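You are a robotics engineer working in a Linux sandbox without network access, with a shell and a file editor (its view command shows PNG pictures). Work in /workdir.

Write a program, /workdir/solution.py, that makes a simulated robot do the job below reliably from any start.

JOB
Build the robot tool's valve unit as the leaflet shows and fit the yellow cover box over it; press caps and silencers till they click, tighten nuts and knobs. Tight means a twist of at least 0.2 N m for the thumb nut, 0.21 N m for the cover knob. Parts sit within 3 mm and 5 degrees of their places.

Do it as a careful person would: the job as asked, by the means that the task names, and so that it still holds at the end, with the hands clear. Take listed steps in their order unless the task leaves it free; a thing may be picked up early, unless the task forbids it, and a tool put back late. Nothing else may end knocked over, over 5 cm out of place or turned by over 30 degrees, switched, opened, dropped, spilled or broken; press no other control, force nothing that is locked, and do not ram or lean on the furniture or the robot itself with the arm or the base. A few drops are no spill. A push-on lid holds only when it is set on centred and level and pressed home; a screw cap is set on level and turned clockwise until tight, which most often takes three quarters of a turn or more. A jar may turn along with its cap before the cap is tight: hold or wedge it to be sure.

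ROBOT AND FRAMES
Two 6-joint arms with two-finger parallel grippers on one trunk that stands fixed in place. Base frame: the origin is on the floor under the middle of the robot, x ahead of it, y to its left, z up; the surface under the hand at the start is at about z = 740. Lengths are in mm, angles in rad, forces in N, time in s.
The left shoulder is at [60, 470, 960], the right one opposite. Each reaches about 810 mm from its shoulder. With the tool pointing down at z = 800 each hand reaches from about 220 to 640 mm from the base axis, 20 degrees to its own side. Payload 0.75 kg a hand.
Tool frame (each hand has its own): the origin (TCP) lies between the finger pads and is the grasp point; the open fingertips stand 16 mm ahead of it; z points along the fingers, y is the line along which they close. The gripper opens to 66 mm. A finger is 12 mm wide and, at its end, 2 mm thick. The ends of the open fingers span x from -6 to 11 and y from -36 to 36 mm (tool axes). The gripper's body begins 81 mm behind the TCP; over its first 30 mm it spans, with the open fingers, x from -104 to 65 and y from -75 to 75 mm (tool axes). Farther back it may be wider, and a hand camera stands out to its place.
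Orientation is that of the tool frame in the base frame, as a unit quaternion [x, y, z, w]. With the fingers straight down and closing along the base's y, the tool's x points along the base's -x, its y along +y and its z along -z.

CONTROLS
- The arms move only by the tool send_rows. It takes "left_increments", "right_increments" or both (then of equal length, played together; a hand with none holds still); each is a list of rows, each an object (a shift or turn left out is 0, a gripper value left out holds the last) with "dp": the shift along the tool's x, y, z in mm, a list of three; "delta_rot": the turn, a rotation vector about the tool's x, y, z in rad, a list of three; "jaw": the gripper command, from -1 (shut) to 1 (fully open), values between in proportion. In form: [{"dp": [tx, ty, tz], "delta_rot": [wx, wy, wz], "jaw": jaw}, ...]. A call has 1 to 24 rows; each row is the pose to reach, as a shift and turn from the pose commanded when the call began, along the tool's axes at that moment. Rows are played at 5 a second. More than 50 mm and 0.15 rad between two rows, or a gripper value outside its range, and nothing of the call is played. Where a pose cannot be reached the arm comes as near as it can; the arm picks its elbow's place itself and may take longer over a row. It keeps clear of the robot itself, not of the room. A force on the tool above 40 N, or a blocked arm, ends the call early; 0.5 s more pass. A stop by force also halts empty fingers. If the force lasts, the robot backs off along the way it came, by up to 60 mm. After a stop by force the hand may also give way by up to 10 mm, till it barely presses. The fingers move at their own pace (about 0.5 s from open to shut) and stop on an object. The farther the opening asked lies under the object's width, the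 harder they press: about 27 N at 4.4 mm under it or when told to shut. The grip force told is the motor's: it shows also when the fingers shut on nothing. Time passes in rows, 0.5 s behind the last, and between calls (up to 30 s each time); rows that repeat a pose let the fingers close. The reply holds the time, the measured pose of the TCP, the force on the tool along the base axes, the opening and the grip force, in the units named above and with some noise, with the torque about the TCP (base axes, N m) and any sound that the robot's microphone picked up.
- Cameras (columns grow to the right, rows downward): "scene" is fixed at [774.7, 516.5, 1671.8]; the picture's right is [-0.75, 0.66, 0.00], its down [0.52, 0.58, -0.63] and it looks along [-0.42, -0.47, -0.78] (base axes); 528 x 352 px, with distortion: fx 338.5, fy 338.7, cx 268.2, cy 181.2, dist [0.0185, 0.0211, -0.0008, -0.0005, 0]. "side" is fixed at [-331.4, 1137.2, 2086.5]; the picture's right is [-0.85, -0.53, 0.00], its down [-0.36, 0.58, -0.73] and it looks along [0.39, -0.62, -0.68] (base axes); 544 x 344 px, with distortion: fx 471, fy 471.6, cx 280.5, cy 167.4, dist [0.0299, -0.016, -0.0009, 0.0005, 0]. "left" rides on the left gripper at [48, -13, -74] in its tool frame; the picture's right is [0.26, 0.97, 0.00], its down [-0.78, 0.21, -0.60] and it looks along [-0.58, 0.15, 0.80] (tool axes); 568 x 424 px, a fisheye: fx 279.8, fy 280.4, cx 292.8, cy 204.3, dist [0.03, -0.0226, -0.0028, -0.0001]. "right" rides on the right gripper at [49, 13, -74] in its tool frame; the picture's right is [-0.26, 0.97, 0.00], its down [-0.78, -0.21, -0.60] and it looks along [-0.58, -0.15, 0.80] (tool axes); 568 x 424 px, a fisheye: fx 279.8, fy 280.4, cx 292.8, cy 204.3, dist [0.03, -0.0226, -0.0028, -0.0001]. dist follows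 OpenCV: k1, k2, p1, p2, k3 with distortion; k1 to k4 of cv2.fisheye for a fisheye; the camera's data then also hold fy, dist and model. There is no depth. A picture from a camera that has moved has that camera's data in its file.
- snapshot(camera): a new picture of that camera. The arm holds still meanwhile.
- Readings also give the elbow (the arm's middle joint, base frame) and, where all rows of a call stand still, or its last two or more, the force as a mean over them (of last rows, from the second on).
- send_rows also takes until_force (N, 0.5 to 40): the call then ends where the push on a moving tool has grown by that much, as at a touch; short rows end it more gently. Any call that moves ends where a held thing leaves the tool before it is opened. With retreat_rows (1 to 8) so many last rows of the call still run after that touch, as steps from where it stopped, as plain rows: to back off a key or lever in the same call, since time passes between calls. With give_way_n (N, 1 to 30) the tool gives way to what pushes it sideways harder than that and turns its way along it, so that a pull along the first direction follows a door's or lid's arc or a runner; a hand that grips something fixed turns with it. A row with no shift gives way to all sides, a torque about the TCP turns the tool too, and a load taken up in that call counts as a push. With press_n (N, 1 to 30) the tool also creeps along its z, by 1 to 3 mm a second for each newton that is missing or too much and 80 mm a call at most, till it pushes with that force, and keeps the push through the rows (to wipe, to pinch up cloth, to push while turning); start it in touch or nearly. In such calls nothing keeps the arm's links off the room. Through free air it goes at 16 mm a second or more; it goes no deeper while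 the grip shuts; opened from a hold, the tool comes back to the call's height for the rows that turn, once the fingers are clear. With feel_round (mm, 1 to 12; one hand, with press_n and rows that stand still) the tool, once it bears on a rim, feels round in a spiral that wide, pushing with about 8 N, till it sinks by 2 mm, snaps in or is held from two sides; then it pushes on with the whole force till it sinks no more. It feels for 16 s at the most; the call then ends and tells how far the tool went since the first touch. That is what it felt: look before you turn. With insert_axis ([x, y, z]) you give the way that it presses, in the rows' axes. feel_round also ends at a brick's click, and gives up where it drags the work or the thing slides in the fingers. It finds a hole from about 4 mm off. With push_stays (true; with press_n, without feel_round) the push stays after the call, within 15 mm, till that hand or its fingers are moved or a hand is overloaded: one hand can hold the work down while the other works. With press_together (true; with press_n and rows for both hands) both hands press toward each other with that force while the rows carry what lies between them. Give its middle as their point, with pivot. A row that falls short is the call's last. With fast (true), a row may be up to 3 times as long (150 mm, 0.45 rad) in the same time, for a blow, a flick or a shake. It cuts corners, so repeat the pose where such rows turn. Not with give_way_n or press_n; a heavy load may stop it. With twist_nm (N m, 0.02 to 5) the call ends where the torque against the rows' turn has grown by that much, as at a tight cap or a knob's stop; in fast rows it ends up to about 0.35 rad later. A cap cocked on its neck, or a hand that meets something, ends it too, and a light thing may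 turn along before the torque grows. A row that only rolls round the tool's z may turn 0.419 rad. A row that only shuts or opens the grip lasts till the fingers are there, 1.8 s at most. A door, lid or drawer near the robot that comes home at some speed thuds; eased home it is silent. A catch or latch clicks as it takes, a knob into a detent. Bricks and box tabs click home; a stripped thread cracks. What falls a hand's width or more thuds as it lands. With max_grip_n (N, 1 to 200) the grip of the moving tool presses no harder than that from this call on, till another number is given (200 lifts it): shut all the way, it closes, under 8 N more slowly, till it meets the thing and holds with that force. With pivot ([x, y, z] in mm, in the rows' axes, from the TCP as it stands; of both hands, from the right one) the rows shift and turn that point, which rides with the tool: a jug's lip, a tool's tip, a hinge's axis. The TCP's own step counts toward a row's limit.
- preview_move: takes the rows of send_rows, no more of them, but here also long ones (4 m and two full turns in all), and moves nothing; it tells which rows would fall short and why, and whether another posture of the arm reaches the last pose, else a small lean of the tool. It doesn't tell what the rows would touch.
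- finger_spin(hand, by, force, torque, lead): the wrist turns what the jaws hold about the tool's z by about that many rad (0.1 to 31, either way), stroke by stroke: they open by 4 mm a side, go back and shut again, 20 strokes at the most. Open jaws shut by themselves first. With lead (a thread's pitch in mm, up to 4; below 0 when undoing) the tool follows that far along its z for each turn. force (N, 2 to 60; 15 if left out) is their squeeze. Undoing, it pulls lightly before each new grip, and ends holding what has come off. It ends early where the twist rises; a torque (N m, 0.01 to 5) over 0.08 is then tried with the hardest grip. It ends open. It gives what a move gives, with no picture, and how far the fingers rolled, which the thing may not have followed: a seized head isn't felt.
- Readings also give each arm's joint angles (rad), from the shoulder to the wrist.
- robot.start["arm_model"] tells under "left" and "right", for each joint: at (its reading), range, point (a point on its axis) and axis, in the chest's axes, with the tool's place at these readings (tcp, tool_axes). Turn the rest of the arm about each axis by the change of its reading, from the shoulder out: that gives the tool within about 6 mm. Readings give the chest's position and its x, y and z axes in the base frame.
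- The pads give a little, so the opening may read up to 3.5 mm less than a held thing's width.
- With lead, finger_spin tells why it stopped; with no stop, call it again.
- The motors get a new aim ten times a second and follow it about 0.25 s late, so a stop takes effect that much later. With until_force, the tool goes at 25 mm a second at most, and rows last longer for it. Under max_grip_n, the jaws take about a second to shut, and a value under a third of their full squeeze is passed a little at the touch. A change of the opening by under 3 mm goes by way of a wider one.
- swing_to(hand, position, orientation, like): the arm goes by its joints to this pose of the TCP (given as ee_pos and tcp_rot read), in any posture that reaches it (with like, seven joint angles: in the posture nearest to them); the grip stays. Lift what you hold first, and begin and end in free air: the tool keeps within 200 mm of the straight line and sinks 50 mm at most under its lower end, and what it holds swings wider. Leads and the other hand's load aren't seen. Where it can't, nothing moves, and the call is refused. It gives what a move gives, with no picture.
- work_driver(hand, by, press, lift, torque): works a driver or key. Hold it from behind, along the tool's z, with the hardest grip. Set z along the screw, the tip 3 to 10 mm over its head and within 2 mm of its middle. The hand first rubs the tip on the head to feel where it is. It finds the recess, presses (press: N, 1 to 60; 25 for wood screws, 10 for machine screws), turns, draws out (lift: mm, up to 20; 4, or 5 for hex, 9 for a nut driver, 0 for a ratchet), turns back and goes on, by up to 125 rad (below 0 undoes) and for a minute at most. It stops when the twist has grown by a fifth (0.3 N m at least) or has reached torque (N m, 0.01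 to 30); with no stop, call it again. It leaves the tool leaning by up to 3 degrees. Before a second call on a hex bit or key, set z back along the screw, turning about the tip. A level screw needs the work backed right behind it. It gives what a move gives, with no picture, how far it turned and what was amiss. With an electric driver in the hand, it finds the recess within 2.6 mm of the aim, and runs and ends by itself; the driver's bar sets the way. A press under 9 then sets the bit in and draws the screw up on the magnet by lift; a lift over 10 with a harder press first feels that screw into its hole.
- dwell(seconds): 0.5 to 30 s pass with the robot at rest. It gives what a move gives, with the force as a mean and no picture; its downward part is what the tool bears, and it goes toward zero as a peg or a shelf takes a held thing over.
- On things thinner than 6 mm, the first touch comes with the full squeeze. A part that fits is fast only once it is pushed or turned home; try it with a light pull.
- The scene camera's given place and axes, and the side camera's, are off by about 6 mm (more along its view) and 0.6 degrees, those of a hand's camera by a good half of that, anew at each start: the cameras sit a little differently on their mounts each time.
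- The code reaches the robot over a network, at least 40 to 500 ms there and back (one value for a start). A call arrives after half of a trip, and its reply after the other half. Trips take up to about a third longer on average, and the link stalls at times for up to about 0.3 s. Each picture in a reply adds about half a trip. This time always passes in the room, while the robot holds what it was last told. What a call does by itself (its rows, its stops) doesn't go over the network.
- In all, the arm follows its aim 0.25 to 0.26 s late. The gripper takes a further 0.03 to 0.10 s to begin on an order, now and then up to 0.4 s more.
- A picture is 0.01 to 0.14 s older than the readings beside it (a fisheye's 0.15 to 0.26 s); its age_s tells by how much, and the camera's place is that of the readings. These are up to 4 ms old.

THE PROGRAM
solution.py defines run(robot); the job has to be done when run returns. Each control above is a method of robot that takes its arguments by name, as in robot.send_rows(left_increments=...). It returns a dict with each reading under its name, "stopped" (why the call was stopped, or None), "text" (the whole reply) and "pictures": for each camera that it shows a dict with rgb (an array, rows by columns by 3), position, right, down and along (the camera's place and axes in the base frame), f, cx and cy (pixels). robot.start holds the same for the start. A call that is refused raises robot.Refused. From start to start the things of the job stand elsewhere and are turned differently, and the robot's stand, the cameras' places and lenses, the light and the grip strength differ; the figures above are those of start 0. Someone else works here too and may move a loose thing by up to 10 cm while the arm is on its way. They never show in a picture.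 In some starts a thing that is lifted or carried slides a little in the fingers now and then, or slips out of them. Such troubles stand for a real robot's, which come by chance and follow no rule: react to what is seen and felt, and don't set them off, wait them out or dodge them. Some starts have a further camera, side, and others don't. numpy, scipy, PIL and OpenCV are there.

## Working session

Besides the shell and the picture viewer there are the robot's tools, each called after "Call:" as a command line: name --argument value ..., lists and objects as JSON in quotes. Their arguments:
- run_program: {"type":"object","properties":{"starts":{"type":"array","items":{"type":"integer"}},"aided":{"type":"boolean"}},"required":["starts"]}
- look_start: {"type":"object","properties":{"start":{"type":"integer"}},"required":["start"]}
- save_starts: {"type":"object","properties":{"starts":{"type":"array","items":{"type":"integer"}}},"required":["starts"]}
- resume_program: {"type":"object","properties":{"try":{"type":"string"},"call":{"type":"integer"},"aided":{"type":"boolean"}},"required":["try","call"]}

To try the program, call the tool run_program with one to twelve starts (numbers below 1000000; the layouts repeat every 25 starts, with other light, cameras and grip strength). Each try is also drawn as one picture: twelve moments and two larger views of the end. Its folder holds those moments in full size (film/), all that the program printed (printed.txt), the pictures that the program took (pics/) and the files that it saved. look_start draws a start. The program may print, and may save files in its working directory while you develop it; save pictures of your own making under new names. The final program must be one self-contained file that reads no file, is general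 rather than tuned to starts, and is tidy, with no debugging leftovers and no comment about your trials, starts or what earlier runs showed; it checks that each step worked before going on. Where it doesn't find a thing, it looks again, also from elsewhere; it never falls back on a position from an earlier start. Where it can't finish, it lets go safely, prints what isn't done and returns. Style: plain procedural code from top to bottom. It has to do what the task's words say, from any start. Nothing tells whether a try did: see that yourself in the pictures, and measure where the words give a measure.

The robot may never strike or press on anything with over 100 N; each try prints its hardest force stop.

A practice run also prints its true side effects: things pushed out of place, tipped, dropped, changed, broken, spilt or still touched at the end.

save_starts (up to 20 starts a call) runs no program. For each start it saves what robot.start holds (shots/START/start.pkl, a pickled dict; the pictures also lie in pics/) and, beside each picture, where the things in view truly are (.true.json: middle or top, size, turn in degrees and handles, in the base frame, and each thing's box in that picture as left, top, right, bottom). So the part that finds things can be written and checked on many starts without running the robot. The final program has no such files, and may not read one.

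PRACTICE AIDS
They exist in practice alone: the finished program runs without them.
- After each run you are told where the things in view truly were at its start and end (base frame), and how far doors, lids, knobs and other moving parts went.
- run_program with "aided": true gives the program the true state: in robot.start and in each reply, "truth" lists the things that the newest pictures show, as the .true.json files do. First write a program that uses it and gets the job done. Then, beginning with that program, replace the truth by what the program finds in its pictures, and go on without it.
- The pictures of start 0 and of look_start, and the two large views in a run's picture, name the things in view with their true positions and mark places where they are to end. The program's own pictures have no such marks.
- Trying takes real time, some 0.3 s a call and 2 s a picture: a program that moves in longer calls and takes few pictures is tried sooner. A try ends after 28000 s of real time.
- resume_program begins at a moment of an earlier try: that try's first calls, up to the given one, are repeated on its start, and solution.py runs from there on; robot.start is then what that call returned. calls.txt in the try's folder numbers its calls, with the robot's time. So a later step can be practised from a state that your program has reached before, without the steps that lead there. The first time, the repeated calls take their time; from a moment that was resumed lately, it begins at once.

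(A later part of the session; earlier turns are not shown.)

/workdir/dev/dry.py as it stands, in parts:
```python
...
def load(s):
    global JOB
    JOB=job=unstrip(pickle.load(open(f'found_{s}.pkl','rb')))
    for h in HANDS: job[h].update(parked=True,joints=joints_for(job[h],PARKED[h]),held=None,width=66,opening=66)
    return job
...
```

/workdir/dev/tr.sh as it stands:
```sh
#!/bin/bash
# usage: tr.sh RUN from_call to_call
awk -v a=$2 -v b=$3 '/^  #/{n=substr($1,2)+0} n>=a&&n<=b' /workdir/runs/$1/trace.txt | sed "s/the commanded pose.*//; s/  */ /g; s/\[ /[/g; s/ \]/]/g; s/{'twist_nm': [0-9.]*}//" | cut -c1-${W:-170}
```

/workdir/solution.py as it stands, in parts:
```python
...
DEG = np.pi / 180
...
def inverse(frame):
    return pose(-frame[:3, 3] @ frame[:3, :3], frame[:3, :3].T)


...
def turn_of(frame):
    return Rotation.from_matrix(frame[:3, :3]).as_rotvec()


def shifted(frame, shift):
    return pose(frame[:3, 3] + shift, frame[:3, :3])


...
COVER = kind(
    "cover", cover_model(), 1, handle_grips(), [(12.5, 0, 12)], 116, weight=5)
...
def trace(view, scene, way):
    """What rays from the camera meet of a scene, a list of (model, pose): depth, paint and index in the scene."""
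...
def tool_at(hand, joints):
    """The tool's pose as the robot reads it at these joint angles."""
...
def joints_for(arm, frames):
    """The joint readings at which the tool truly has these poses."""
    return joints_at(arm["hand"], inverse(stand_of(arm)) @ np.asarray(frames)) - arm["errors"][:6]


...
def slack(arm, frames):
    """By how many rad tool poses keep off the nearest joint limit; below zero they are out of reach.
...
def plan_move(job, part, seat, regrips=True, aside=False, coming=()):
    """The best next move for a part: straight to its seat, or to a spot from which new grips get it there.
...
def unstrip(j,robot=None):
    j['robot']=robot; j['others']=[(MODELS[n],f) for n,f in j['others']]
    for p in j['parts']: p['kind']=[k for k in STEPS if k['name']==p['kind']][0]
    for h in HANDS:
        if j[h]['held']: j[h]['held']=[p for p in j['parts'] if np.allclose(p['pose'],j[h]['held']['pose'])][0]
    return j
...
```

View /workdir/runs/021_start301/film.png

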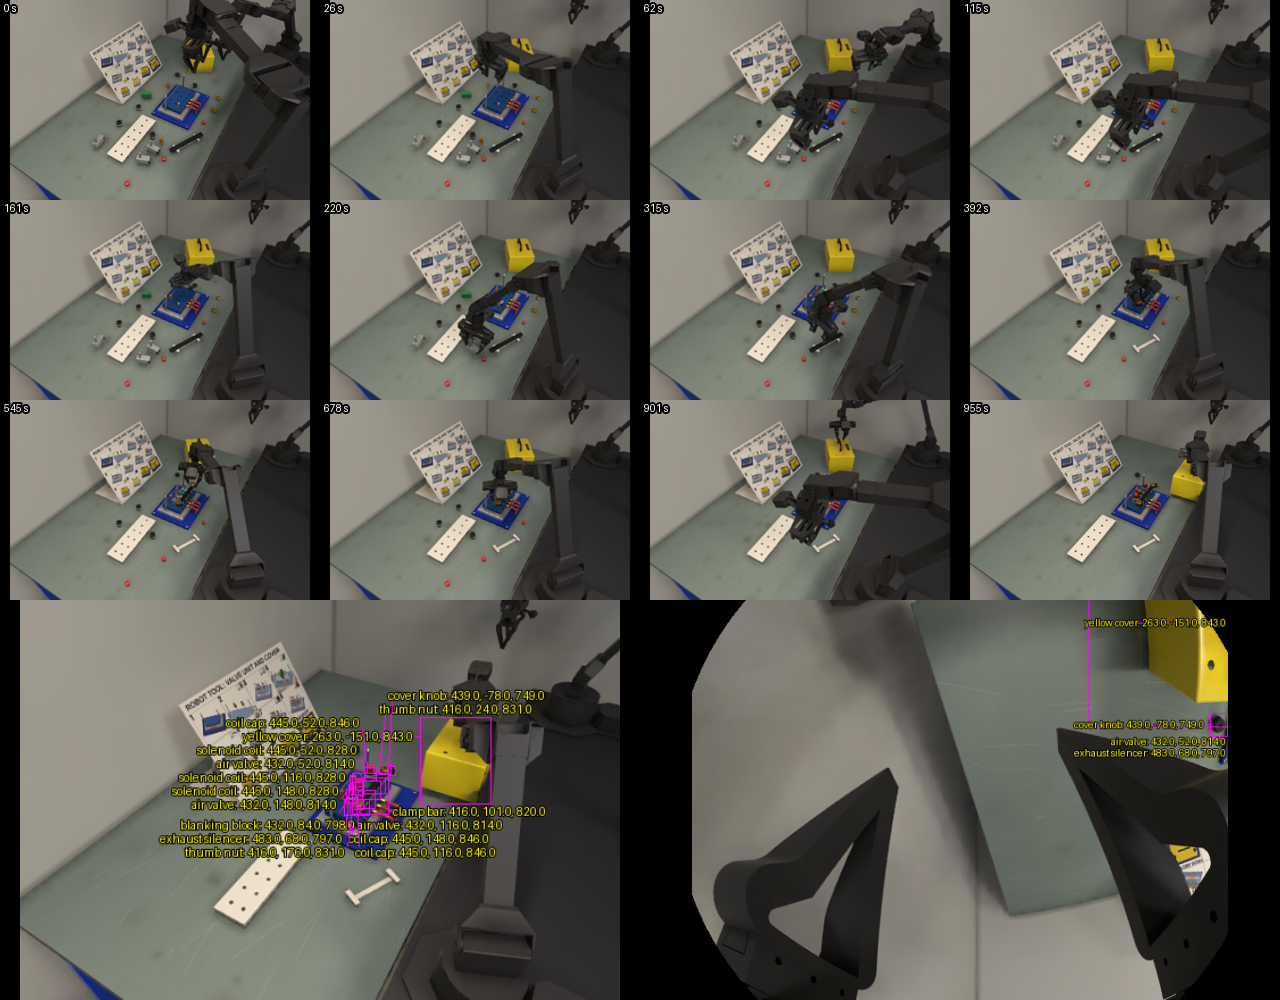

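```bash
cd /workdir && head -c 600 runs/021_start301/calls.txt; echo; sed -n '430,437p' runs/021_start301/calls.txt | cut -c1-300; for r in 301 306 318 313 300 304 308 314 316 323 303; do echo == $r; awk '/== plan cover/{p=1;print} /== plan knob/{p=0} p&&/pick\/rise|put\/travel|pick\/set_f/' runs/021_start$r/trace.txt | sed "s/stopped in row.*/STOP/; s/  */ /g; s/\[ /[/g; s/ \]/]/g" | cut -c1-150 | head -8; done; grep -h "^base" runs/021_*/trace.txt | tr '\n' ' '
```

```text
1 5.7 s send_rows
2 8.3 s send_rows
3 8.4 s snapshot
4 10.6 s send_rows
5 10.8 s snapshot
6 14.6 s send_rows
7 14.7 s snapshot
8 17.1 s send_rows
9 17.2 s snapshot
10 21.5 s send_rows
11 21.6 s snapshot
12 26.3 s send_rows
13 26.4 s snapshot
14 31.5 s send_rows
15 31.6 s snapshot
16 34.7 s send_rows
17 34.8 s snapshot
18 37.2 s send_rows
19 37.3 s snapshot
20 40.2 s send_rows
21 40.3 s snapshot
22 43.1 s send_rows
23 43.2 s snapshot
24 46.7 s send_rows
25 46.8 s snapshot
26 48.5 s send_rows
27 53.4 s send_rows
28 53.5 s snapshot
29 55.6 s send_rows
30 55.7 s snapshot
31 59.7 s send_rows
32 59.
430 934.0 s send_rows
431 936.5 s send_rows
432 938.0 s send_rows
433 939.0 s send_rows
434 940.4 s send_rows
435 941.6 s send_rows
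436 943.0 s send_rows
437 944.4 s send_rows
== 301
== plan cover right cost 13.7 REGRIP w 11 tilt 0>0 [534. -331. 740.] [270. -170. 740.] 27.0 27.0 stroke 0
 #419 t=905 r 1 ke_move/pick/set_fingers [532.5 -330. 881.4] off [-1.3 0. -2.9] 0.2 deg F [-8. -2. 0.] Tz 0.01 w 9.5 g 33.0 
 #420 t=906 r 3 pick/rise [532.1 -329.8 908.9] off [-0.4 0.2 -2.4] 0.2 deg F [5. 2. -14.] Tz -0.06 w 9.4 g 32.9 
 #421 t=911 r 24 put/travel [270.2 -168.2 913.] off [0.2 -0.4 0.6] 0.5 deg F [0. -0. 1.] Tz 0.0 w 9.4 g 32.9 
== plan cover left cost 8.3 final w 11 tilt 50>50 [270. -170. 740.] [448. 97. 752.] 27.0 21.0 stroke 0
 #433 t=939 l 1 ke_move/pick/set_fingers [269.5 -169.6 885.5] off [-0.4 0.7 -0.9] 0.2 deg F [-4. 8. 3.] Tz 0.16 w 11.5 g 32.9 
 #434 t=940 l 4 pick/rise [267.8 -168.4 890.4] off [-1.7 1.3 -25.1] 2.0 deg F [8. -17. -23.] Tz 0.17 w 11.5 g 33.0 
 #435 t=942 l 22 put/travel [267.6 -165.8 888.2] off [-180.9 -263.8 -158.9] 2.9 deg F [2. -5. -1.] Tz -0.2 w 11.6 g 32.8 STOP
== 306
== plan cover right cost 12.6 REGRIP w 11 tilt 0>0 [468. -332. 740.] [270. -160. 740.] 27.0 27.0 stroke 0
 #494 t=1063 r 1 ke_move/pick/set_fingers [465.5 -330.8 885.3] off [-0.7 1.5 0.2] 0.6 deg F [5. 2. 6.] Tz -0.01 w 11.5 g 25.1 
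 #495 t=1064 r 3 pick/rise [464.9 -330.8 913.4] off [-0.6 0.1 -1.8] 0.2 deg F [2. 1. -14.] Tz -0.02 w 11.5 g 25.2 
 #496 t=1070 r 22 put/travel [270.3 -155. 913.5] off [0.3 1.8 1.2] 0.3 deg F [1. 2. 1.] Tz -0.07 w 11.5 g 24.6 
== plan cover left cost 7.5 final w 11 tilt 45>45 [270. -160. 740.] [446. 101. 752.] 27.0 21.0 stroke 0
 #510 t=1100 l 1 ke_move/pick/set_fingers [271.3 -160.9 886.5] off [0.1 0.1 0.2] 0.1 deg F [2. -3. 5.] Tz -0.17 w 11.4 g 25.5 
 #511 t=1101 l 4 pick/rise [270.3 -158.2 890.2] off [-1.1 2.8 -26.3] 2.1 deg F [9. -21. -22.] Tz 0.17 w 11.4 g 24.7 
 #512 t=1102 l 22 put/travel [269.1 -152.5 887.] off [-177.1 -254.9 -161.1] 4.1 deg F [-3. 7. 0.] Tz -0.14 w 11.4 g 25.5 STOP
== 318
== plan cover right cost 12.9 REGRIP w 11 tilt 0>0 [453. -313. 740.] [280. -160. 740.] 27.0 27.0 stroke 0
 #502 t=1129 r 1 ke_move/pick/set_fingers [450.5 -310.2 884.8] off [-1.1 -0.6 -1.2] 0.3 deg F [-2. -2. 3.] Tz -0.08 w 11.1 g 20.5 
 #503 t=1131 r 3 pick/rise [450.7 -310.1 913.4] off [0.2 0.2 -1.4] 0.4 deg F [4. 3. -13.] Tz 0.02 w 11.1 g 20.7 
 #504 t=1136 r 21 put/travel [278.4 -159.5 912.6] off [-1.6 -0.8 1.2] 0.4 deg F [1. 0. 0.] Tz -0.02 w 11.1 g 21.2 
== plan cover left cost 7.7 final w 11 tilt 45>45 [280. -160. 740.] [460. 102. 752.] 27.0 21.0 stroke 0
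 #517 t=1160 l 1 ke_move/pick/set_fingers [286. -159.7 881.8] off [0.5 1.2 -1.3] 0.1 deg F [-4. 10. 3.] Tz 0.09 w 11.6 g 21.1 
 #518 t=1162 l 4 pick/rise [284.5 -157.9 886.5] off [-1.5 1.7 -25.4] 2.2 deg F [9. -21. -22.] Tz 0.16 w 11.6 g 20.8 
 #519 t=1163 l 23 put/travel [283.7 -154.3 883.7] off [-176.4 -260.8 -160.9] 3.4 deg F [-2. 4. -0.] Tz -0.2 w 11.6 g 21.0 STOP
== 313
== plan cover right cost 11.3 REGRIP w 11 tilt 0>0 [494. -292. 740.] [270. -40. 740.] 27.0 27.0 stroke 0
 #619 t=1318 r 1 ke_move/pick/set_fingers [495.7 -292.7 885.6] off [-0.6 -0.5 0.3] 0.4 deg F [9. 3. 9.] Tz 0.09 w 11.7 g 32.9 
 #620 t=1320 r 3 pick/rise [493.4 -293.6 913.] off [-2.3 -0.9 -2.6] 0.3 deg F [3. -1. -13.] Tz 0.02 w 11.7 g 33.9 
 #621 t=1325 r 24 put/travel [268.4 -37.6 917.6] off [-1.6 0.5 4.6] 0.6 deg F [1. 2. 0.] Tz 0.06 w 11.7 g 33.6 
 #622 t=1326 r 1 put/travel [268.4 -37.5 917.1] off [-1.6 0.6 4.1] 0.6 deg F [1. 2. 1.] Tz 0.0 w 11.7 g 32.7 
== plan cover left cost 6.2 final w 11 tilt 33>33 [270. -40. 740.] [494. 102. 752.] 27.0 21.0 stroke 0
 #636 t=1358 l 1 ke_move/pick/set_fingers [268.5 -38.4 883.9] off [0.9 0.7 -2.9] 0.2 deg F [3. -10. -0.] Tz 0.06 w 11.1 g 33.2 
 #637 t=1359 l 3 pick/rise [269.6 -38.7 908.9] off [1.1 -0.2 -5.] 0.4 deg F [2. -3. -14.] Tz 0.08 w 11.1 g 33.2 
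== 300
== plan cover right cost 3.0 final w 11 tilt 30>30 [329. -505. 740.] [397. -50. 752.] 27.0 21.0 stroke 0
 #539 t=1294 r 1 ke_move/pick/set_fingers [328.3 -505.9 885.1] off [-0.9 0. -0.6] 0.4 deg F [1. 3. -1.] Tz -0.03 w 11.5 g 32.3 
 #540 t=1296 r 3 pick/rise [328.5 -507.6 914.5] off [0.2 -1.7 -0.5] 0.8 deg F [2. -0. -14.] Tz -0.17 w 11.5 g 32.0 
 #541 t=1302 r 24 put/travel [428.5 -132. 1081.9] off [31.7 -80.5 35.3] 12.3 deg F [-12. -6. -11.] Tz -0.04 w 11.5 g 31.7 
 #542 t=1304 r 6 put/travel [394.4 -50.5 1049.6] off [-2.4 0.9 3.] 0.7 deg F [12. 11. 0.] Tz 0.11 w 11.5 g 32.7 
== 304
== plan cover right cost 13.6 REGRIP w 11 tilt 0>0 [412. -348. 740.] [490. -280. 740.] 27.0 27.0 stroke 0
 #570 t=1205 r 1 ke_move/pick/set_fingers [411.9 -349.9 883.3] off [-1.1 -0.4 -3.] 0.3 deg F [1. 0. 2.] Tz -0.01 w 9.4 g 33.1 
 #571 t=1207 r 3 pick/rise [411.8 -348.3 912.4] off [-0.2 1.6 -0.9] 0.3 deg F [3. 1. -13.] Tz -0.03 w 9.4 g 33.4 
 #572 t=1212 r 24 put/travel [489.6 -278. 942.5] off [0.2 2.9 31.8] 0.3 deg F [-14. -6. -7.] Tz 0.05 w 9.4 g 33.1 
 #573 t=1213 r 3 put/travel [488.4 -277.9 912.8] off [-1.1 3.1 2.2] 0.3 deg F [1. 0. -0.] Tz 0.01 w 9.4 g 32.6 
== plan cover right cost 8.2 final w 11 tilt 42>42 [490. -280. 740.] [452. 2. 752.] 27.0 21.0 stroke 0
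 #583 t=1228 r 1 ke_move/pick/set_fingers [487. -282.8 883.7] off [-0.9 -1. -0.5] 0.3 deg F [-2. -0. 2.] Tz -0.06 w 11.8 g 33.0 
 #584 t=1230 r 3 pick/rise [487.1 -281.3 912.9] off [0.1 1.5 -0.7] 0.4 deg F [4. 2. -13.] Tz 0.08 w 11.8 g 33.8 
== 308
== plan cover right cost 6.0 final w 11 tilt 35>35 [526. -434. 740.] [446. -50. 752.] 27.0 21.0 stroke 0
 #674 t=1346 r 1 ke_move/pick/set_fingers [528. -433.6 887.1] off [0.1 -0.3 0.1] 0.2 deg F [2. -1. 5.] Tz 0.09 w 11.2 g 33.0 
 #675 t=1348 r 3 pick/rise [529.3 -434.7 913.6] off [1.3 -1.1 -3.5] 0.5 deg F [4. 1. -14.] Tz -0.1 w 11.2 g 33.5 
 #676 t=1353 r 24 put/travel [444.7 -50.7 1054.7] off [-0.9 -0.1 6.3] 0.6 deg F [11. 10. 0.] Tz 0.13 w 11.2 g 32.7 
== 314
== plan cover right cost 13.2 REGRIP w 11 tilt 0>0 [463. -408. 740.] [430. -280. 740.] 27.0 27.0 stroke 0
 #489 t=1151 r 1 ke_move/pick/set_fingers [461.7 -407. 882.] off [-0.7 1. -2.8] 0.4 deg F [-3. -0. 1.] Tz 0.05 w 9.6 g 33.1 
 #490 t=1153 r 3 pick/rise [461.6 -407.1 908.8] off [-0.1 -0.1 -3.2] 0.5 deg F [2. 1. -14.] Tz 0.01 w 9.5 g 33.1 
 #491 t=1158 r 21 put/travel [431.1 -277.3 914.1] off [0.1 1. 2.6] 0.6 deg F [2. 1. 1.] Tz 0.04 w 9.5 g 33.2 
== plan cover right cost 7.5 final w 11 tilt 37>37 [430. -280. 740.] [444. 1. 752.] 27.0 21.0 stroke 0
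 #502 t=1179 r 1 ke_move/pick/set_fingers [427.7 -279.8 886.2] off [-0.9 0.9 -0.] 0.3 deg F [-1. -1. 3.] Tz 0.02 w 11.4 g 33.1 
 #503 t=1181 r 3 pick/rise [427.5 -279.6 914.] off [-0.2 0.2 -2.2] 0.5 deg F [2. 2. -16.] Tz -0.13 w 11.4 g 33.3 
 #504 t=1186 r 20 put/travel [438.3 4.9 1054.] off [-4.3 3.4 5.6] 0.9 deg F [13. 15. 2.] Tz 0.05 w 11.4 g 32.6 
== 316
== plan cover right cost 13.4 REGRIP w 11 tilt 0>0 [508. -454. 740.] [420. -290. 740.] 27.0 27.0 stroke 0
 #590 t=1410 r 1 ke_move/pick/set_fingers [507.8 -455.5 884.9] off [-0.6 -0. -0.6] 0.3 deg F [-0. -0. 5.] Tz -0.03 w 11.0 g 25.6 
 #591 t=1412 r 3 pick/rise [508.3 -455.5 913.2] off [0.5 -0. -1.7] 0.3 deg F [3. -0. -12.] Tz 0.01 w 10.9 g 25.2 
 #592 t=1417 r 24 put/travel [420.1 -288. 913.] off [-0.7 0.7 1.8] 0.6 deg F [1. 0. 0.] Tz -0.03 w 10.9 g 25.3 
 #593 t=1418 r 1 put/travel [420.1 -288. 912.6] off [-0.7 0.7 1.4] 0.6 deg F [0. 0. -0.] Tz -0.08 w 10.9 g 24.9 
== plan cover right cost 7.8 final w 11 tilt 37>37 [420. -290. 740.] [448. -0. 752.] 27.0 21.0 stroke 0
 #604 t=1441 r 1 ke_move/pick/set_fingers [417.9 -293.5 883.8] off [-0.9 0.6 -0.7] 0.2 deg F [1. -1. 3.] Tz 0.16 w 11.7 g 24.7 
 #605 t=1442 r 3 pick/rise [417.9 -292.3 912.7] off [-0. 1.2 -1.1] 0.3 deg F [2. 2. -14.] Tz -0.11 w 11.7 g 25.1 
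== 323
== plan cover right cost 8.7 final w 11 tilt 16>16 [584. -491. 740.] [447. -98. 752.] 27.0 21.0 stroke 0
 #514 t=1102 r 1 ke_move/pick/set_fingers [585.3 -492.7 885.5] off [0. 0.5 -0.6] 0.4 deg F [-3. 1. 4.] Tz 0.06 w 11.3 g 32.8 
 #515 t=1103 r 3 pick/rise [585.1 -492.5 911.5] off [-0.1 0.2 -4.1] 0.5 deg F [4. 0. -13.] Tz -0.06 w 11.3 g 32.9 
 #516 t=1109 r 24 put/travel [430.5 -111.9 1081.9] off [-16. -12.3 35.6] 0.9 deg F [-8. -8. -7.] Tz -0.01 w 11.3 g 32.8 
 #517 t=1110 r 3 put/travel [445.6 -98.3 1049.4] off [-0.9 1.3 3.1] 0.7 deg F [-13. -14. -11.] Tz -0.04 w 11.3 g 32.7 
== 303
== plan cover right cost 12.7 REGRIP w 11 tilt 0>0 [402. -296. 740.] [440. -290. 740.] 27.0 27.0 stroke 0
 #568 t=1253 r 1 ke_move/pick/set_fingers [404. -297.5 884.8] off [0.1 -0.3 -0.7] 0.0 deg F [2. 2. 4.] Tz 0.05 w 11.2 g 22.8 
 #569 t=1254 r 3 pick/rise [404.6 -297.2 913.2] off [0.6 0.4 -1.6] 0.2 deg F [2. 0. -14.] Tz -0.04 w 11.1 g 22.2 
 #570 t=1258 r 18 put/travel [441.4 -287.5 913.4] off [0.3 0.6 2.] 0.3 deg F [1. 1. 0.] Tz -0.06 w 11.1 g 22.0 
== plan cover right cost 7.5 final w 11 tilt 37>37 [440. -290. 740.] [440. 0. 752.] 27.0 21.0 stroke 0
 #581 t=1279 r 1 ke_move/pick/set_fingers [437.4 -292. 884.4] off [-0.5 0.3 0.4] 0.2 deg F [1. -0. 4.] Tz 0.06 w 11.7 g 21.4 
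 #582 t=1280 r 3 pick/rise [438.2 -292.3 912.6] off [0.8 -0.3 -1.7] 0.5 deg F [2. 1. -14.] Tz -0.2 w 11.7 g 22.3 
 #583 t=1285 r 20 put/travel [436.4 -0.2 1048.7] off [-3.3 2.6 2.6] 0.8 deg F [15. 16. -0.] Tz 0.05 w 11.7 g 21.6 
base 0.06290865751021674 base 0.3389180785177076 base -1.436950530237907 base -7.8007630409317565 base 4.07684158213998 base -1.1220452186390704 base -2.9030957917533127 base -4.141447589666591 base -4.494358381456378 base 0.26203428669033546 base 10.14754937293083 base -1.2878653486048628 
```

```bash
cd /workdir && cat > dev/jq.py <<'E'
import sys,pickle,glob; sys.path.insert(0,'/workdir')
from solution import *
np.set_printoptions(precision=2,suppress=True,linewidth=200)
for a in sys.argv[1:]:
    run,n=a.split(':'); d=pickle.load(open(f'/workdir/runs/{run}/v/{int(n):03d}.pkl','rb'))
    print(a,d['hand'],d['joints'],d['job'][d['hand']]['errors'][:6]/DEG)
E
python - <<'E'
import sys,pickle,glob; sys.path.insert(0,'/workdir')
from solution import *
np.set_printoptions(precision=2,suppress=True,linewidth=200)
d=pickle.load(open('/workdir/runs/021_start301/v/062.pkl','rb')); job=unstrip(d['job'])
cover=[p for p in job['parts'] if p['kind'] is COVER][0]
m=plan_move(job,cover,COVER['seats'][0]); arm=m['arm']; T=cover['pose']@m['grip']
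print(m['cost'],arm['hand']); print(T)
for dz in (0,10,30,60,100,160): print(dz,joints_for(arm,shifted(T,Z*dz)), slack(arm,shifted(T,Z*dz)))
q=joints_for(arm,T)
J=np.array([np.r_[(tool_at('left',q+1e-4*e)-tool_at('left',q))[:3,3], turn_of(tool_at('left',q+1e-4*e)@inverse(tool_at('left',q)))]/1e-4 for e in np.eye(6)])
print(J)
for F in ([8,-17,-23,0,0,170],[-4,8,3,0,0,160],[2,-5,-1,0,0,-200]): print(J@F/1000)
E
```

```text
8.042484560028019 left
[[   0.      1.     -0.    270.  ]
 [   0.64    0.     -0.77 -168.99]
 [  -0.77    0.     -0.64  885.96]
 [   0.      0.      0.      1.  ]]
0 [-1.18  0.78  1.2  -0.69  0.47  0.97] 0.34790606864227697
10 [-1.18  0.77  1.19 -0.66  0.48  0.93] 0.36449374362345105
30 [-1.19  0.74  1.17 -0.6   0.52  0.87] 0.4003666251167598
60 [-1.19  0.7   1.13 -0.52  0.58  0.78] 0.4607505743648074
100 [-1.19  0.67  1.05 -0.44  0.67  0.68] 0.5510884436699577
160 [-1.19  0.66  0.88 -0.35  0.84  0.56] 0.5146136883971463
[[ 637.86  197.62    0.     -0.      0.      1.  ]
 [ -31.15   76.67 -665.33    0.93    0.38   -0.  ]
 [ -95.42  234.86 -411.47    0.93    0.38    0.  ]
 [  56.08   47.17  -52.36    0.35   -0.85   -0.4 ]
 [-156.26   84.78  -90.97    0.62    0.52   -0.58]
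 [   0.      0.      0.     -0.01   -0.74   -0.67]]
[ 1.91 13.75  4.71  0.78 -0.7  -0.11]
[-0.81 -1.26  1.03 -0.07  0.94 -0.11]
[ 0.09  0.22 -0.95  0.01 -0.53  0.13]
```

```bash
cd /workdir && W=200 dev/tr.sh 021_start313 744 773 | sed 's/stopped in row \([0-9]*\).*limit at/STOP \1/' | cut -c1-190
```

```text
 #744 t=1620 r 4 pick/come_down [616.3 -78.5 789.1] off [3.6 1.8 6.2] 0.9 deg F [-1. -1. 4.] Tz 0.07 w 44.9 g 0.0 
 #745 t=1621 r 4 pick/come_down [618.7 -77.2 789.4] off [6. 3.1 6.4] 1.3 deg F [4. 3. 4.] Tz 0.07 w 44.9 g 0.1 
 #746 t=1623 r 4 pick/come_down [615.4 -78.7 784.7] off [2.7 1.6 1.7] 0.7 deg F [-11. -8. 4.] Tz 0.13 w 44.9 g 0.1 
 #747 t=1624 r 4 make_move/pick [618. -78.6 766.1] off [5.3 1.6 4.1] 0.7 deg F [-17. -12. 5.] Tz 0.02 w 44.9 g 0.1 
 #748 t=1626 r 1 make_move/pick [617.7 -77.8 765.9] off [5. 2.4 3.9] 0.8 deg F [19. 12. -6.] Tz -0.01 w 44.9 g 0.1 
 #749 t=1627 r 1 ke_move/pick/set_fingers [617.4 -78.4 765.2] off [4.7 1.8 3.2] 0.8 deg F [17. 9. -0.] Tz 0.02 w 28.6 g 33.1 
 #750 t=1628 r 3 pick/rise [620.6 -77.4 795.7] off [3.2 1. 0.5] 0.4 deg F [22. 13. -9.] Tz -0.1 w 28.6 g 32.9 
 #751 t=1633 r 19 put/travel [528.6 6.6 914.5] off [4.4 0.1 -1.9] 0.8 deg F [12. 9. 3.] Tz 0.13 w 28.6 g 33.0 
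 #752 t=1634 r 2 put/seat_part [523.2 5.6 906.7] off [-0.9 -0.9 2.] 0.2 deg F [-4. -3. -4.] Tz -0.12 w 28.6 g 33.1 
 #753 picture 78 right
 fit knob 0.58 28 [-0.55 0.33 -0.23 -0.07 -0.55 0.23] [0.41 0.27 0.75 1.02 1.08 1.06]
 fit knob 0.66 33 [-1.4 -0.02 0.88 -0.6 0.08 0.48] [0.69 0.4 1.23 1.48 1.83 1.49]
 fixture 0.89 10 [1.06 0.42 0.84 0.03 -0.03 -0.02] [0.76 1.88 1.63 0.29 0.3 0.3]
 #754 t=1637 r 5 seat_part/come_down [524.6 4.1 892.9] off [0.6 -0.7 -3.2] 0.5 deg F [16. 10. 5.] Tz 0.18 w 27.8 g 32.6 
 #755 t=1638 r 4 seat_part/come_down [524.6 5.2 894.] off [0.6 0.4 -2.1] 0.4 deg F [23. 16. 3.] Tz 0.17 w 27.3 g 33.3 
 #756 t=1640 r 4 seat_part/come_down [524.5 4.2 893.8] off [0.5 -0.6 -2.3] 0.5 deg F [-9. -6. -6.] Tz -0.22 w 27.2 g 33.0 
 #757 t=1642 r 4 seat_part/come_down [524.5 4.5 893.6] off [0.5 -0.3 -2.5] 0.5 deg F [23. 17. 4.] Tz 0.13 w 27.2 g 33.1 
 #758 t=1643 r 4 seat_part/come_down [524.2 4.3 893.8] off [0.2 -0.5 -2.4] 0.3 deg F [20. 14. 3.] Tz 0.15 w 27.2 g 33.4 
 #759 t=1645 r 4 start_thread/lower [524.2 4. 893.6] off [0.2 -0.8 3.] 0.2 deg F [-12. -8. 6.] Tz -0.17 w 27.2 g 32.9 
 left [0.15 -0.78 7.31]
 #760 t=1649 r 14 start_thread/stroke [522.1 6.8 893.1] off [0.6 -0.8 -0.6] 0.6 deg F [-14. -20. 1.] Tz 0.22 w 27.2 g 33.0  
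 #761 t=1651 r 4 start_thread/is_fast [522.3 6.8 893.3] off [0.2 -0. -2.8] 0.7 deg F [16. 23. 4.] Tz -0.17 w 27.3 g 33.3 STOP 4 40 N (
 pulled up by 0.2 with -4
 #762 t=1652 r 6 start_thread/turn_back [522. 6.7 893.4] off [-2. 1.9 -8.3] 87.9 deg F [-12. -18. -4.] Tz 0.1 w 27.3 g 33.2 {'fast': True} stopped in row 3 (right hand): the force on the too
 #763 t=1655 r 20 put/seat_part [522.6 5.3 893.9] off [-1.5 0.5 -10.8] 58.1 deg F [-10. -13. -4.] Tz 0.09 w 27.3 g 32.6 STOP 9 40 N (t
 #764 t=1656 r 3 put/rise [519.6 4.1 898.4] off [-2.9 -1.3 -18.] 1.9 deg F [5. 4. -28.] Tz 0.12 w 27.3 g 32.7 
== plan knob right cost 17.1 REGRIP w 28.6 tilt 36>36 [524. 9. 884.] [330. -70. 740.] 44.6 44.6 stroke 0
 #765 t=1660 r 23 put/travel [521.1 7.8 938.7] off [191.3 80.5 146.9] 58.3 deg F [2. 4. 4.] Tz -0.08 w 0.0 g 23.4 stopped in row 4 (right hand): the held thing left the tool; 
 SLIPPED
 LOST knob
 #766 t=1663 r 8 search/travel [437.4 -61.4 984.3] off [-1. 0.6 3.5] 1.2 deg F [-14. -15. -6.] Tz 0.0 w 65.5 g 0.1 
 #767 picture 79 right
 #768 t=1666 r 7 search/travel [424.5 -48.3 983.1] off [1.1 -0. 2.3] 0.5 deg F [-6. -8. -1.] Tz 0.01 w 65.5 g 0.1 
 #769 picture 80 right
 #770 t=1669 r 12 search/travel [458.4 -79.8 986.1] off [1.3 -0.8 5.2] 0.5 deg F [-11. -12. -7.] Tz -0.05 w 65.5 g 0.1 
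 #771 picture 81 right
 #772 t=1676 l 2 run/travel [290.6 499.8 1009.3] off [0.6 -0.2 -0.7] 0.2 deg F [-8. -2. -3.] Tz 0.04 w 65.9 g 0.1 
 #773 t=1681 r 19 run/travel [292. -497.8 1008.] off [2. 2.2 -2.] 0.6 deg F [9. -0. 4.] Tz 0.01 w 65.5 g 0.1 
```

```bash
cd /workdir && W=200 dev/tr.sh 021_start303 328 372 | sed 's/stopped in row \([0-9]*\).*limit at/STOP \1/' | cut -c1-150
```

```text
 #328 t=742 r 7 screw_down/stroke [409.9 -72.3 844.9] off [0.7 0.1 -0.8] 0.3 deg F [-10. -16. 4.] Tz 0.15 w 24.9 g 21.6  
 stroke 3.67 False sunk 3.5 height 0.5
 #329 t=743 r 1 t/screw_down/set_fingers [409.5 -72.1 844.7] off [0.3 0.3 -1.] 0.4 deg F [3. 6. 0.] Tz -0.05 w 36.0 g 0.0 
 #330 t=746 r 12 screw_down/turn_back [415.6 -79.3 848.5] off [0.3 -0.8 -0.7] 0.2 deg F [-14. -12. 1.] Tz -0.1 w 36.0 g 0.1 {'fast': True} 
 #331 t=748 r 4 screw_down/come_down [414.4 -78.9 845.4] off [-0.9 -0.4 0.2] 0.5 deg F [3. 2. 5.] Tz 0.1 w 36.0 g 0.0 
 #332 t=749 r 1 t/screw_down/set_fingers [414. -77.8 844.3] off [-1.3 0.7 -0.9] 0.3 deg F [-12. -10. 1.] Tz -0.06 w 23.3 g 22.2 
 #333 t=756 r 24 screw_down/stroke [410.2 -75.8 844.1] off [1. -3.4 -1.] 47.5 deg F [-6. -11. 2.] Tz 0.16 w 23.3 g 22.2  
 #334 t=758 r 7 screw_down/stroke [411.2 -74.4 843.9] off [2. -2. -1.3] 0.5 deg F [-12. -18. 5.] Tz 0.15 w 23.3 g 21.8  
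 stroke 3.67 False sunk 4.1 height -0.5
 #335 t=760 r 1 t/screw_down/set_fingers [410.9 -74.8 844.] off [1.7 -2.4 -1.2] 0.6 deg F [-6. -10. -1.] Tz 0.06 w 36.2 g 0.0 
 #336 t=763 r 12 screw_down/turn_back [416.5 -78.1 848.4] off [1.2 0.4 -0.2] 0.3 deg F [-13. -12. 2.] Tz -0.09 w 36.2 g 0.1 {'fast': True} 
 #337 t=764 r 4 screw_down/come_down [414.6 -78.4 843.5] off [-0.7 0.1 -1.1] 0.3 deg F [-0. -0. 3.] Tz 0.03 w 36.2 g 0.0 
 #338 t=765 r 1 t/screw_down/set_fingers [414.8 -78. 842.9] off [-0.5 0.5 -1.7] 0.3 deg F [-3. -2. 2.] Tz 0.03 w 24.9 g 22.5 
 #339 t=771 r 24 screw_down/stroke [407.1 -75.3 842.7] off [-2.1 -2.9 -1.9] 47.4 deg F [-7. -12. 1.] Tz 0.12 w 23.6 g 21.9  
 #340 t=773 r 7 screw_down/stroke [409.4 -72.1 842.3] off [0.2 0.3 -2.3] 0.6 deg F [-8. -15. 0.] Tz 0.2 w 23.5 g 22.2  
 stroke 3.67 False sunk 4.7 height -2.1
 #341 t=775 r 1 t/screw_down/set_fingers [409.1 -72.5 842.4] off [-0.1 -0.1 -2.2] 0.4 deg F [-6. -10. -1.] Tz 0.05 w 36.2 g 0.1 
 #342 t=778 r 12 screw_down/turn_back [415.7 -79.5 848.2] off [0.4 -1. 0.2] 0.3 deg F [-14. -11. 1.] Tz -0.09 w 36.2 g 0.1 {'fast': True} 
 #343 t=780 r 4 screw_down/come_down [414.7 -77.5 845.3] off [-0.6 1. 1.3] 0.5 deg F [2. 1. 4.] Tz 0.08 w 36.2 g 0.1 
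 #344 t=781 r 1 t/screw_down/set_fingers [414.5 -77.9 844.8] off [-0.8 0.6 0.8] 0.5 deg F [9. 6. 8.] Tz 0.15 w 24.9 g 22.3 
 #345 t=786 r 24 screw_down/stroke [409.8 -75.7 844.3] off [0.6 -3.3 0.3] 47.3 deg F [-5. -10. 2.] Tz 0.13 w 24.9 g 21.5  
 #346 t=788 r 7 screw_down/stroke [411.1 -74.1 843.9] off [1.9 -1.7 -0.1] 0.3 deg F [-11. -17. 4.] Tz 0.16 w 24.9 g 22.3  
 stroke 3.67 False sunk 5.3 height -0.5
 #347 t=790 r 1 t/screw_down/set_fingers [410.8 -74. 843.8] off [1.6 -1.6 -0.2] 0.4 deg F [4. 6. 1.] Tz -0.07 w 35.4 g 0.0 
 #348 t=793 r 12 screw_down/turn_back [415.5 -77.9 847.4] off [0.2 0.6 -0.] 0.4 deg F [-15. -13. 0.] Tz -0.12 w 35.4 g 0.1 {'fast': True} 
 #349 t=795 r 4 screw_down/come_down [413.6 -80. 841.4] off [-1.7 -1.5 -2.] 0.6 deg F [-10. -8. 2.] Tz 0.0 w 35.4 g 0.0 
 #350 t=796 r 4 screw_down/come_down [416.2 -79. 844.2] off [0.9 -0.5 0.8] 0.3 deg F [4. 3. 4.] Tz 0.06 w 35.4 g 0.1 
 #351 t=797 r 1 t/screw_down/set_fingers [415.9 -78.8 843.3] off [0.6 -0.3 -0.1] 0.2 deg F [-0. -2. 4.] Tz 0.15 w 24.7 g 21.8 
 #352 t=803 r 24 screw_down/stroke [406.6 -75.2 842.9] off [-2.6 -2.8 -0.5] 47.6 deg F [-6. -11. 2.] Tz 0.11 w 23.6 g 21.9  
 #353 t=805 r 7 screw_down/stroke [409.5 -71.3 842.4] off [0.3 1.1 -1.] 0.2 deg F [-11. -15. 2.] Tz 0.13 w 23.4 g 21.8  
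 stroke 3.67 False sunk 5.8 height -2.0
 #354 t=807 r 1 t/screw_down/set_fingers [409.1 -71.2 842.1] off [-0.1 1.2 -1.3] 0.5 deg F [4. 6. 1.] Tz -0.08 w 36.7 g 0.1 
 #355 t=810 r 12 screw_down/turn_back [415.6 -78.7 847.] off [0.3 -0.2 0.2] 0.6 deg F [-14. -13. 1.] Tz -0.08 w 36.7 g 0.0 {'fast': True} 
 #356 t=811 r 4 screw_down/come_down [415.1 -78.7 842.2] off [-0.2 -0.2 -0.7] 0.8 deg F [0. 0. 3.] Tz 0.07 w 36.7 g 0.1 
 #357 t=812 r 1 t/screw_down/set_fingers [415.1 -78.1 841.8] off [-0.2 0.4 -1.1] 0.4 deg F [2. 1. 3.] Tz 0.14 w 24.3 g 21.8 
 #358 t=819 r 24 screw_down/stroke [398. -75.5 838.7] off [-11.2 -3.2 -4.1] 55.5 deg F [-13. -18. 5.] Tz 0.16 w 19.3 g 21.6  
 #359 t=820 r 8 screw_down/stroke [391.6 -68.9 827.2] off [-17.5 3.4 -15.6] 40.0 deg F [9. 17. -5.] Tz -0.18 w 0.0 g 15.4  stopped in row 4 (right han
 stroke 2.96 False sunk 6.3 height -17.2
 #360 t=821 r 1 t/screw_down/set_fingers [388.9 -73.8 827.6] off [-20.3 -1.5 -15.2] 40.1 deg F [-2. 1. -0.] Tz 0.21 w 33.0 g 0.0 
 #361 t=822 r 11 screw_down/turn_back [389.9 -75.3 830.5] off [-25.4 3.2 -16.] 159.8 deg F [-7. -11. 1.] Tz -0.09 w 33.0 g 0.0 {'fast': True} stopped 
 #362 t=828 r 24 screw_down/come_down [412.3 -74.5 850.7] off [-3. 4. 8.1] 50.9 deg F [-11. -9. 2.] Tz -0.05 w 35.9 g 0.0 
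 #363 t=831 r 14 screw_down/come_down [418.6 -76.5 849.6] off [3.3 2. 7.1] 1.1 deg F [0. 0. 4.] Tz 0.09 w 35.9 g 0.1 
 #364 t=833 r 4 screw_down/come_down [416.4 -79.5 842.8] off [1.1 -1. 0.2] 0.2 deg F [0. -0. 4.] Tz 0.18 w 35.9 g 0.1 
 #365 t=834 r 1 t/screw_down/set_fingers [416.6 -79.1 842.3] off [1.3 -0.6 -0.3] 0.1 deg F [6. 4. 5.] Tz 0.29 w 24.6 g 21.7 
 #366 t=840 r 24 screw_down/stroke [390.9 -72. 826.3] off [-18.3 0.3 -16.2] 54.3 deg F [9. 15. -5.] Tz -0.05 w 0.0 g 17.6  stopped in row 24 (right ha
 stroke 2.72 False sunk 6.7 height -18.0
 #367 t=841 r 1 t/screw_down/set_fingers [390.6 -72.3 826.7] off [-18.6 0.1 -15.9] 54.3 deg F [8. 14. -6.] Tz -0.06 w 36.1 g 0.0 
 #368 t=844 r 10 screw_down/turn_back [419.3 -77.7 864.4] off [3.9 0.8 17.9] 2.2 deg F [-14. -11. 0.] Tz -0.07 w 36.1 g 0.0 {'fast': True} 
 #369 t=846 r 6 screw_down/come_down [415.1 -77.5 843.6] off [-0.2 1. 1.] 0.4 deg F [3. 1. 5.] Tz 0.13 w 36.1 g 0.0 
 #370 t=846 r 1 t/screw_down/set_fingers [414.9 -77.9 843.1] off [-0.4 0.6 0.5] 0.5 deg F [8. 6. 7.] Tz 0.11 w 24.9 g 21.6 
 #371 t=853 r 24 screw_down/stroke [397.8 -73.8 838.7] off [-11.4 -1.4 -3.8] 48.3 deg F [-13. -16. 3.] Tz 0.1 w 18.8 g 21.8  
 #372 t=854 r 7 screw_down/stroke [391.4 -69.1 829.5] off [-17.8 3.2 -13.1] 47.9 deg F [8. 15. -5.] Tz -0.15 w 0.0 g 17.3  stopped in row 2 (right han
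 stroke 2.84 False sunk 7.2 height -14.9
```

```bash
cd /workdir && cat > dev/tq.py <<'E'
import sys,pickle,glob,re; sys.path.insert(0,'/workdir')
from solution import *
np.set_printoptions(precision=2,suppress=True,linewidth=200)
def jac(h,q):
    T=tool_at(h,q); return np.array([np.r_[(tool_at(h,q+1e-4*e)-T)[:3,3]/1000, turn_of(tool_at(h,q+1e-4*e)@inverse(T))]/1e-4 for e in np.eye(6)])
rows=[]
for run in sorted(glob.glob('/workdir/runs/021_*')+glob.glob('/workdir/runs/018_*')):
    f=max(glob.glob(run+'/c/*.pkl'),key=lambda p:int(p.split('/')[-1][:-4]))
    log=pickle.load(open(f,'rb'))['log']; what={}; kind=''
    for l in open(run+'/trace.txt'):
        if l.startswith('== plan'): kind=l.split()[2]
        m=re.match(r'  #(\d+) t=\d+ \w +\d+ (\S+) .* w (\S+) g (\S+)',l)
        if m: what[int(m[1])]=(kind,m[2],float(m[4])>10,'stopped' in l)
    last={}
    for n,h,q,c,g,side,F,T in log:
        k,name,held,stop=what[n]
        if h in last and not stop: rows.append(dict(run=run[-3:],n=n,h=h,q=q,dq=q-last[h],side=side,tau=jac(h,q)@np.r_[F,T],F=F,kind=k,name=name,held=held,lever=jac(h,q)[1,2],err=q-g))
        last[h]=q
pickle.dump(rows,open('/workdir/tmp/tq.pkl','wb'))
E
python dev/tq.py; python - <<'E'
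import pickle,numpy as np
np.set_printoptions(precision=2,suppress=True,linewidth=200)
R=pickle.load(open('/workdir/tmp/tq.pkl','rb'))
free=[r for r in R if not(r['kind']=='cover' and r['held']) and ('travel' in r['name'] or 'rise' in r['name']) and r['side'] is not None]
for j in (0,1,2,3,4):
  print('joint',j)
  for lo in range(250,800,75):
    o=[]
    for s in (-1,1):
        v=[r['tau'][j] for r in free if lo<=-r['lever']*1000<lo+75 and r['side'][j]*s>0.9]
        o.append('n%4d %s'%(len(v),np.percentile(v,[5,50,95]) if v else ''))
    if j in(1,2) or lo==475: print(' ',lo,*o)
print('cover')
for r in sorted([r for r in R if r['kind']=='cover' and r['held'] and ('rise' in r['name'] or 'travel' in r['name']) and r['side'][1]<-0.9],key=lambda r:-r['lever']): print(r['run'],r['n'],r['name'][-10:],'%.0f'%(-r['lever']*1000),r['q'][1:3],r['tau'][:3],r['F'],r['err'][1:3]*1000)
E
```

```text
Traceback (most recent call last):
  File "/workdir/dev/tq.py", line 8, in <module>
    f=max(glob.glob(run+'/c/*.pkl'),key=lambda p:int(p.split('/')[-1][:-4]))
ValueError: max() iterable argument is empty
Traceback (most recent call last):
  File "<stdin>", line 3, in <module>
FileNotFoundError: [Errno 2] No such file or directory: '/workdir/tmp/tq.pkl'
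```

```bash
cd /workdir && sed -i "s|^    f=max(glob|    if not glob.glob(run+'/c/*.pkl'): continue\n    f=max(glob|" dev/tq.py && python dev/tq.py; cat > dev/tq2.py <<'E'
import pickle,numpy as np
np.set_printoptions(precision=2,suppress=True,linewidth=200)
R=pickle.load(open('/workdir/tmp/tq.pkl','rb'))
free=[r for r in R if not(r['kind']=='cover' and r['held']) and ('travel' in r['name'] or 'rise' in r['name']) and r['side'] is not None]
for j in (0,1,2,3,4):
  print('joint',j)
  for lo in range(250,800,75):
    o=[]
    for s in (-1,1):
        v=[r['tau'][j] for r in free if lo<=-r['lever']*1000<lo+75 and r['side'][j]*s>0.9]
        o.append('n%4d %s'%(len(v),np.percentile(v,[5,50,95]) if v else ''))
    if j in(1,2) or lo==475: print(' ',lo,*o)
print('cover')
for r in sorted([r for r in R if r['kind']=='cover' and r['held'] and ('rise' in r['name'] or 'travel' in r['name']) and r['side'][1]<-0.9],key=lambda r:-r['lever']): print(r['run'],r['n'],r['name'][-10:],'%.0f'%(-r['lever']*1000),r['q'][1:3],r['tau'][:3],r['F'],r['err'][1:3]*1000)
E
python dev/tq2.py
```

```text
joint 0
  475 n 193 [-0.56  0.09  1.27] n 197 [-1.19 -0.03  0.46]
joint 1
  250 n  77 [-0.23  2.18  3.01] n  52 [-1.9  -1.43  0.66]
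  325 n 134 [-0.25  2.54  3.48] n 103 [-2.09 -1.53  0.89]
  400 n 142 [-0.28  3.03  3.9 ] n 133 [-2.47 -1.53  1.25]
  475 n 277 [-1.66  3.11  4.  ] n 355 [-2.58 -0.56  2.67]
  550 n 277 [-0.03  3.59  4.62] n 296 [-3.01 -2.02  2.65]
  625 n 103 [0.18 3.68 5.14] n  99 [-3.27 -2.34  2.74]
  700 n   7 [2.2  2.6  4.17] n   7 [-2.86 -1.14  1.3 ]
  775 n   0  n   0 
joint 2
  250 n  53 [1.12 1.85 3.24] n  73 [-3.69 -1.86 -0.8 ]
  325 n 116 [0.56 1.82 3.88] n 118 [-4.17 -2.21 -1.03]
  400 n 147 [0.79 2.07 4.35] n 122 [-4.59 -2.04 -0.89]
  475 n 364 [-1.06  1.87  5.27] n 264 [-5.54 -1.79  2.15]
  550 n 346 [-1.98  1.56  5.34] n 223 [-4.31 -1.78  0.33]
  625 n  89 [-2.25  1.92  5.19] n  90 [-4.3  -2.01  0.35]
  700 n   4 [1.77 2.52 4.4 ] n   9 [-2.73 -2.11 -0.27]
  775 n   0  n   0 
joint 3
  475 n 273 [-0.24  0.05  0.34] n 213 [-0.28 -0.05  0.22]
joint 4
  475 n 266 [-4.48 -0.26  3.28] n 366 [-2.85 -0.21  4.39]
cover
300 540 pick/rise 268 [-0.44  2.61] [-0.14  3.42  3.99] [1.5, -0.1, -13.9] [ 3.34 -1.95]
124 576 pick/rise 354 [0.43 1.56] [-0.2   4.03  1.  ] [3.0, 0.1, -12.7] [ 7.57 -4.59]
304 571 pick/rise 363 [0.16 1.87] [-0.03  4.2   1.97] [2.9, 1.0, -12.6] [ 5.64 -4.63]
303 569 pick/rise 389 [0.2  1.82] [-0.25  4.91  2.81] [1.8, 0.3, -13.6] [ 4.99 -1.23]
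316 605 pick/rise 396 [-0.02  2.27] [0.48 5.3  3.87] [1.5, 2.4, -14.1] [ 5.22 -3.55]
314 490 pick/rise 407 [0.25 1.76] [0.22 5.17 2.84] [1.8, 0.8, -13.7] [ 9.25 -1.88]
314 503 pick/rise 411 [-0.    2.24] [0.24 5.98 4.31] [1.9, 2.0, -15.5] [ 5.9  -1.83]
303 582 pick/rise 419 [0.03 2.21] [0.06 5.73 4.15] [1.5, 1.4, -14.5] [4.97 0.33]
316 591 pick/rise 447 [0.39 1.53] [-0.07  4.99  2.27] [2.7, -0.1, -12.0] [ 5.9  -3.37]
304 584 pick/rise 457 [0.17 2.06] [-0.07  5.96  3.28] [4.1, 1.5, -13.2] [ 4.74 -4.65]
313 620 pick/rise 467 [0.44 1.43] [-0.79  5.76  2.73] [2.9, -0.7, -13.3] [-2.65 13.35]
308 675 pick/rise 470 [0.17 2.  ] [0.08 6.33 3.62] [4.0, 0.7, -14.4] [8.84 1.57]
105 537 pick/rise 484 [0.2  2.04] [0.53 5.97 3.14] [4.2, 2.9, -12.9] [ 6.82 -0.76]
323 515 pick/rise 519 [0.6 1.2] [0.18 6.47 2.75] [3.7, 0.3, -13.4] [ 9.18 -2.72]
313 637 pick/rise 550 [0.39 1.63] [0.3  7.57 4.28] [1.6, -2.8, -14.5] [10.56 -0.24]
124 578 put/travel 561 [0.51 0.97] [-2.26  2.19 -4.07] [21.8, 17.5, 1.2] [-2.66  8.41]
308 676 put/travel 562 [0.47 1.04] [-0.65  1.51 -2.02] [11.0, 10.0, 0.2] [-7.13 -5.64]
303 583 put/travel 603 [0.48 1.07] [-1.21  2.49 -2.76] [15.1, 15.5, -0.4] [-6.5   6.05]
314 504 put/travel 607 [0.48 1.06] [-0.73  1.27 -3.2 ] [13.3, 14.8, 1.5] [-8.61  1.39]
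105 538 put/travel 634 [0.73 0.68] [-3.37  2.67 -2.96] [23.3, 22.1, 1.0] [-0.82  8.38]
```

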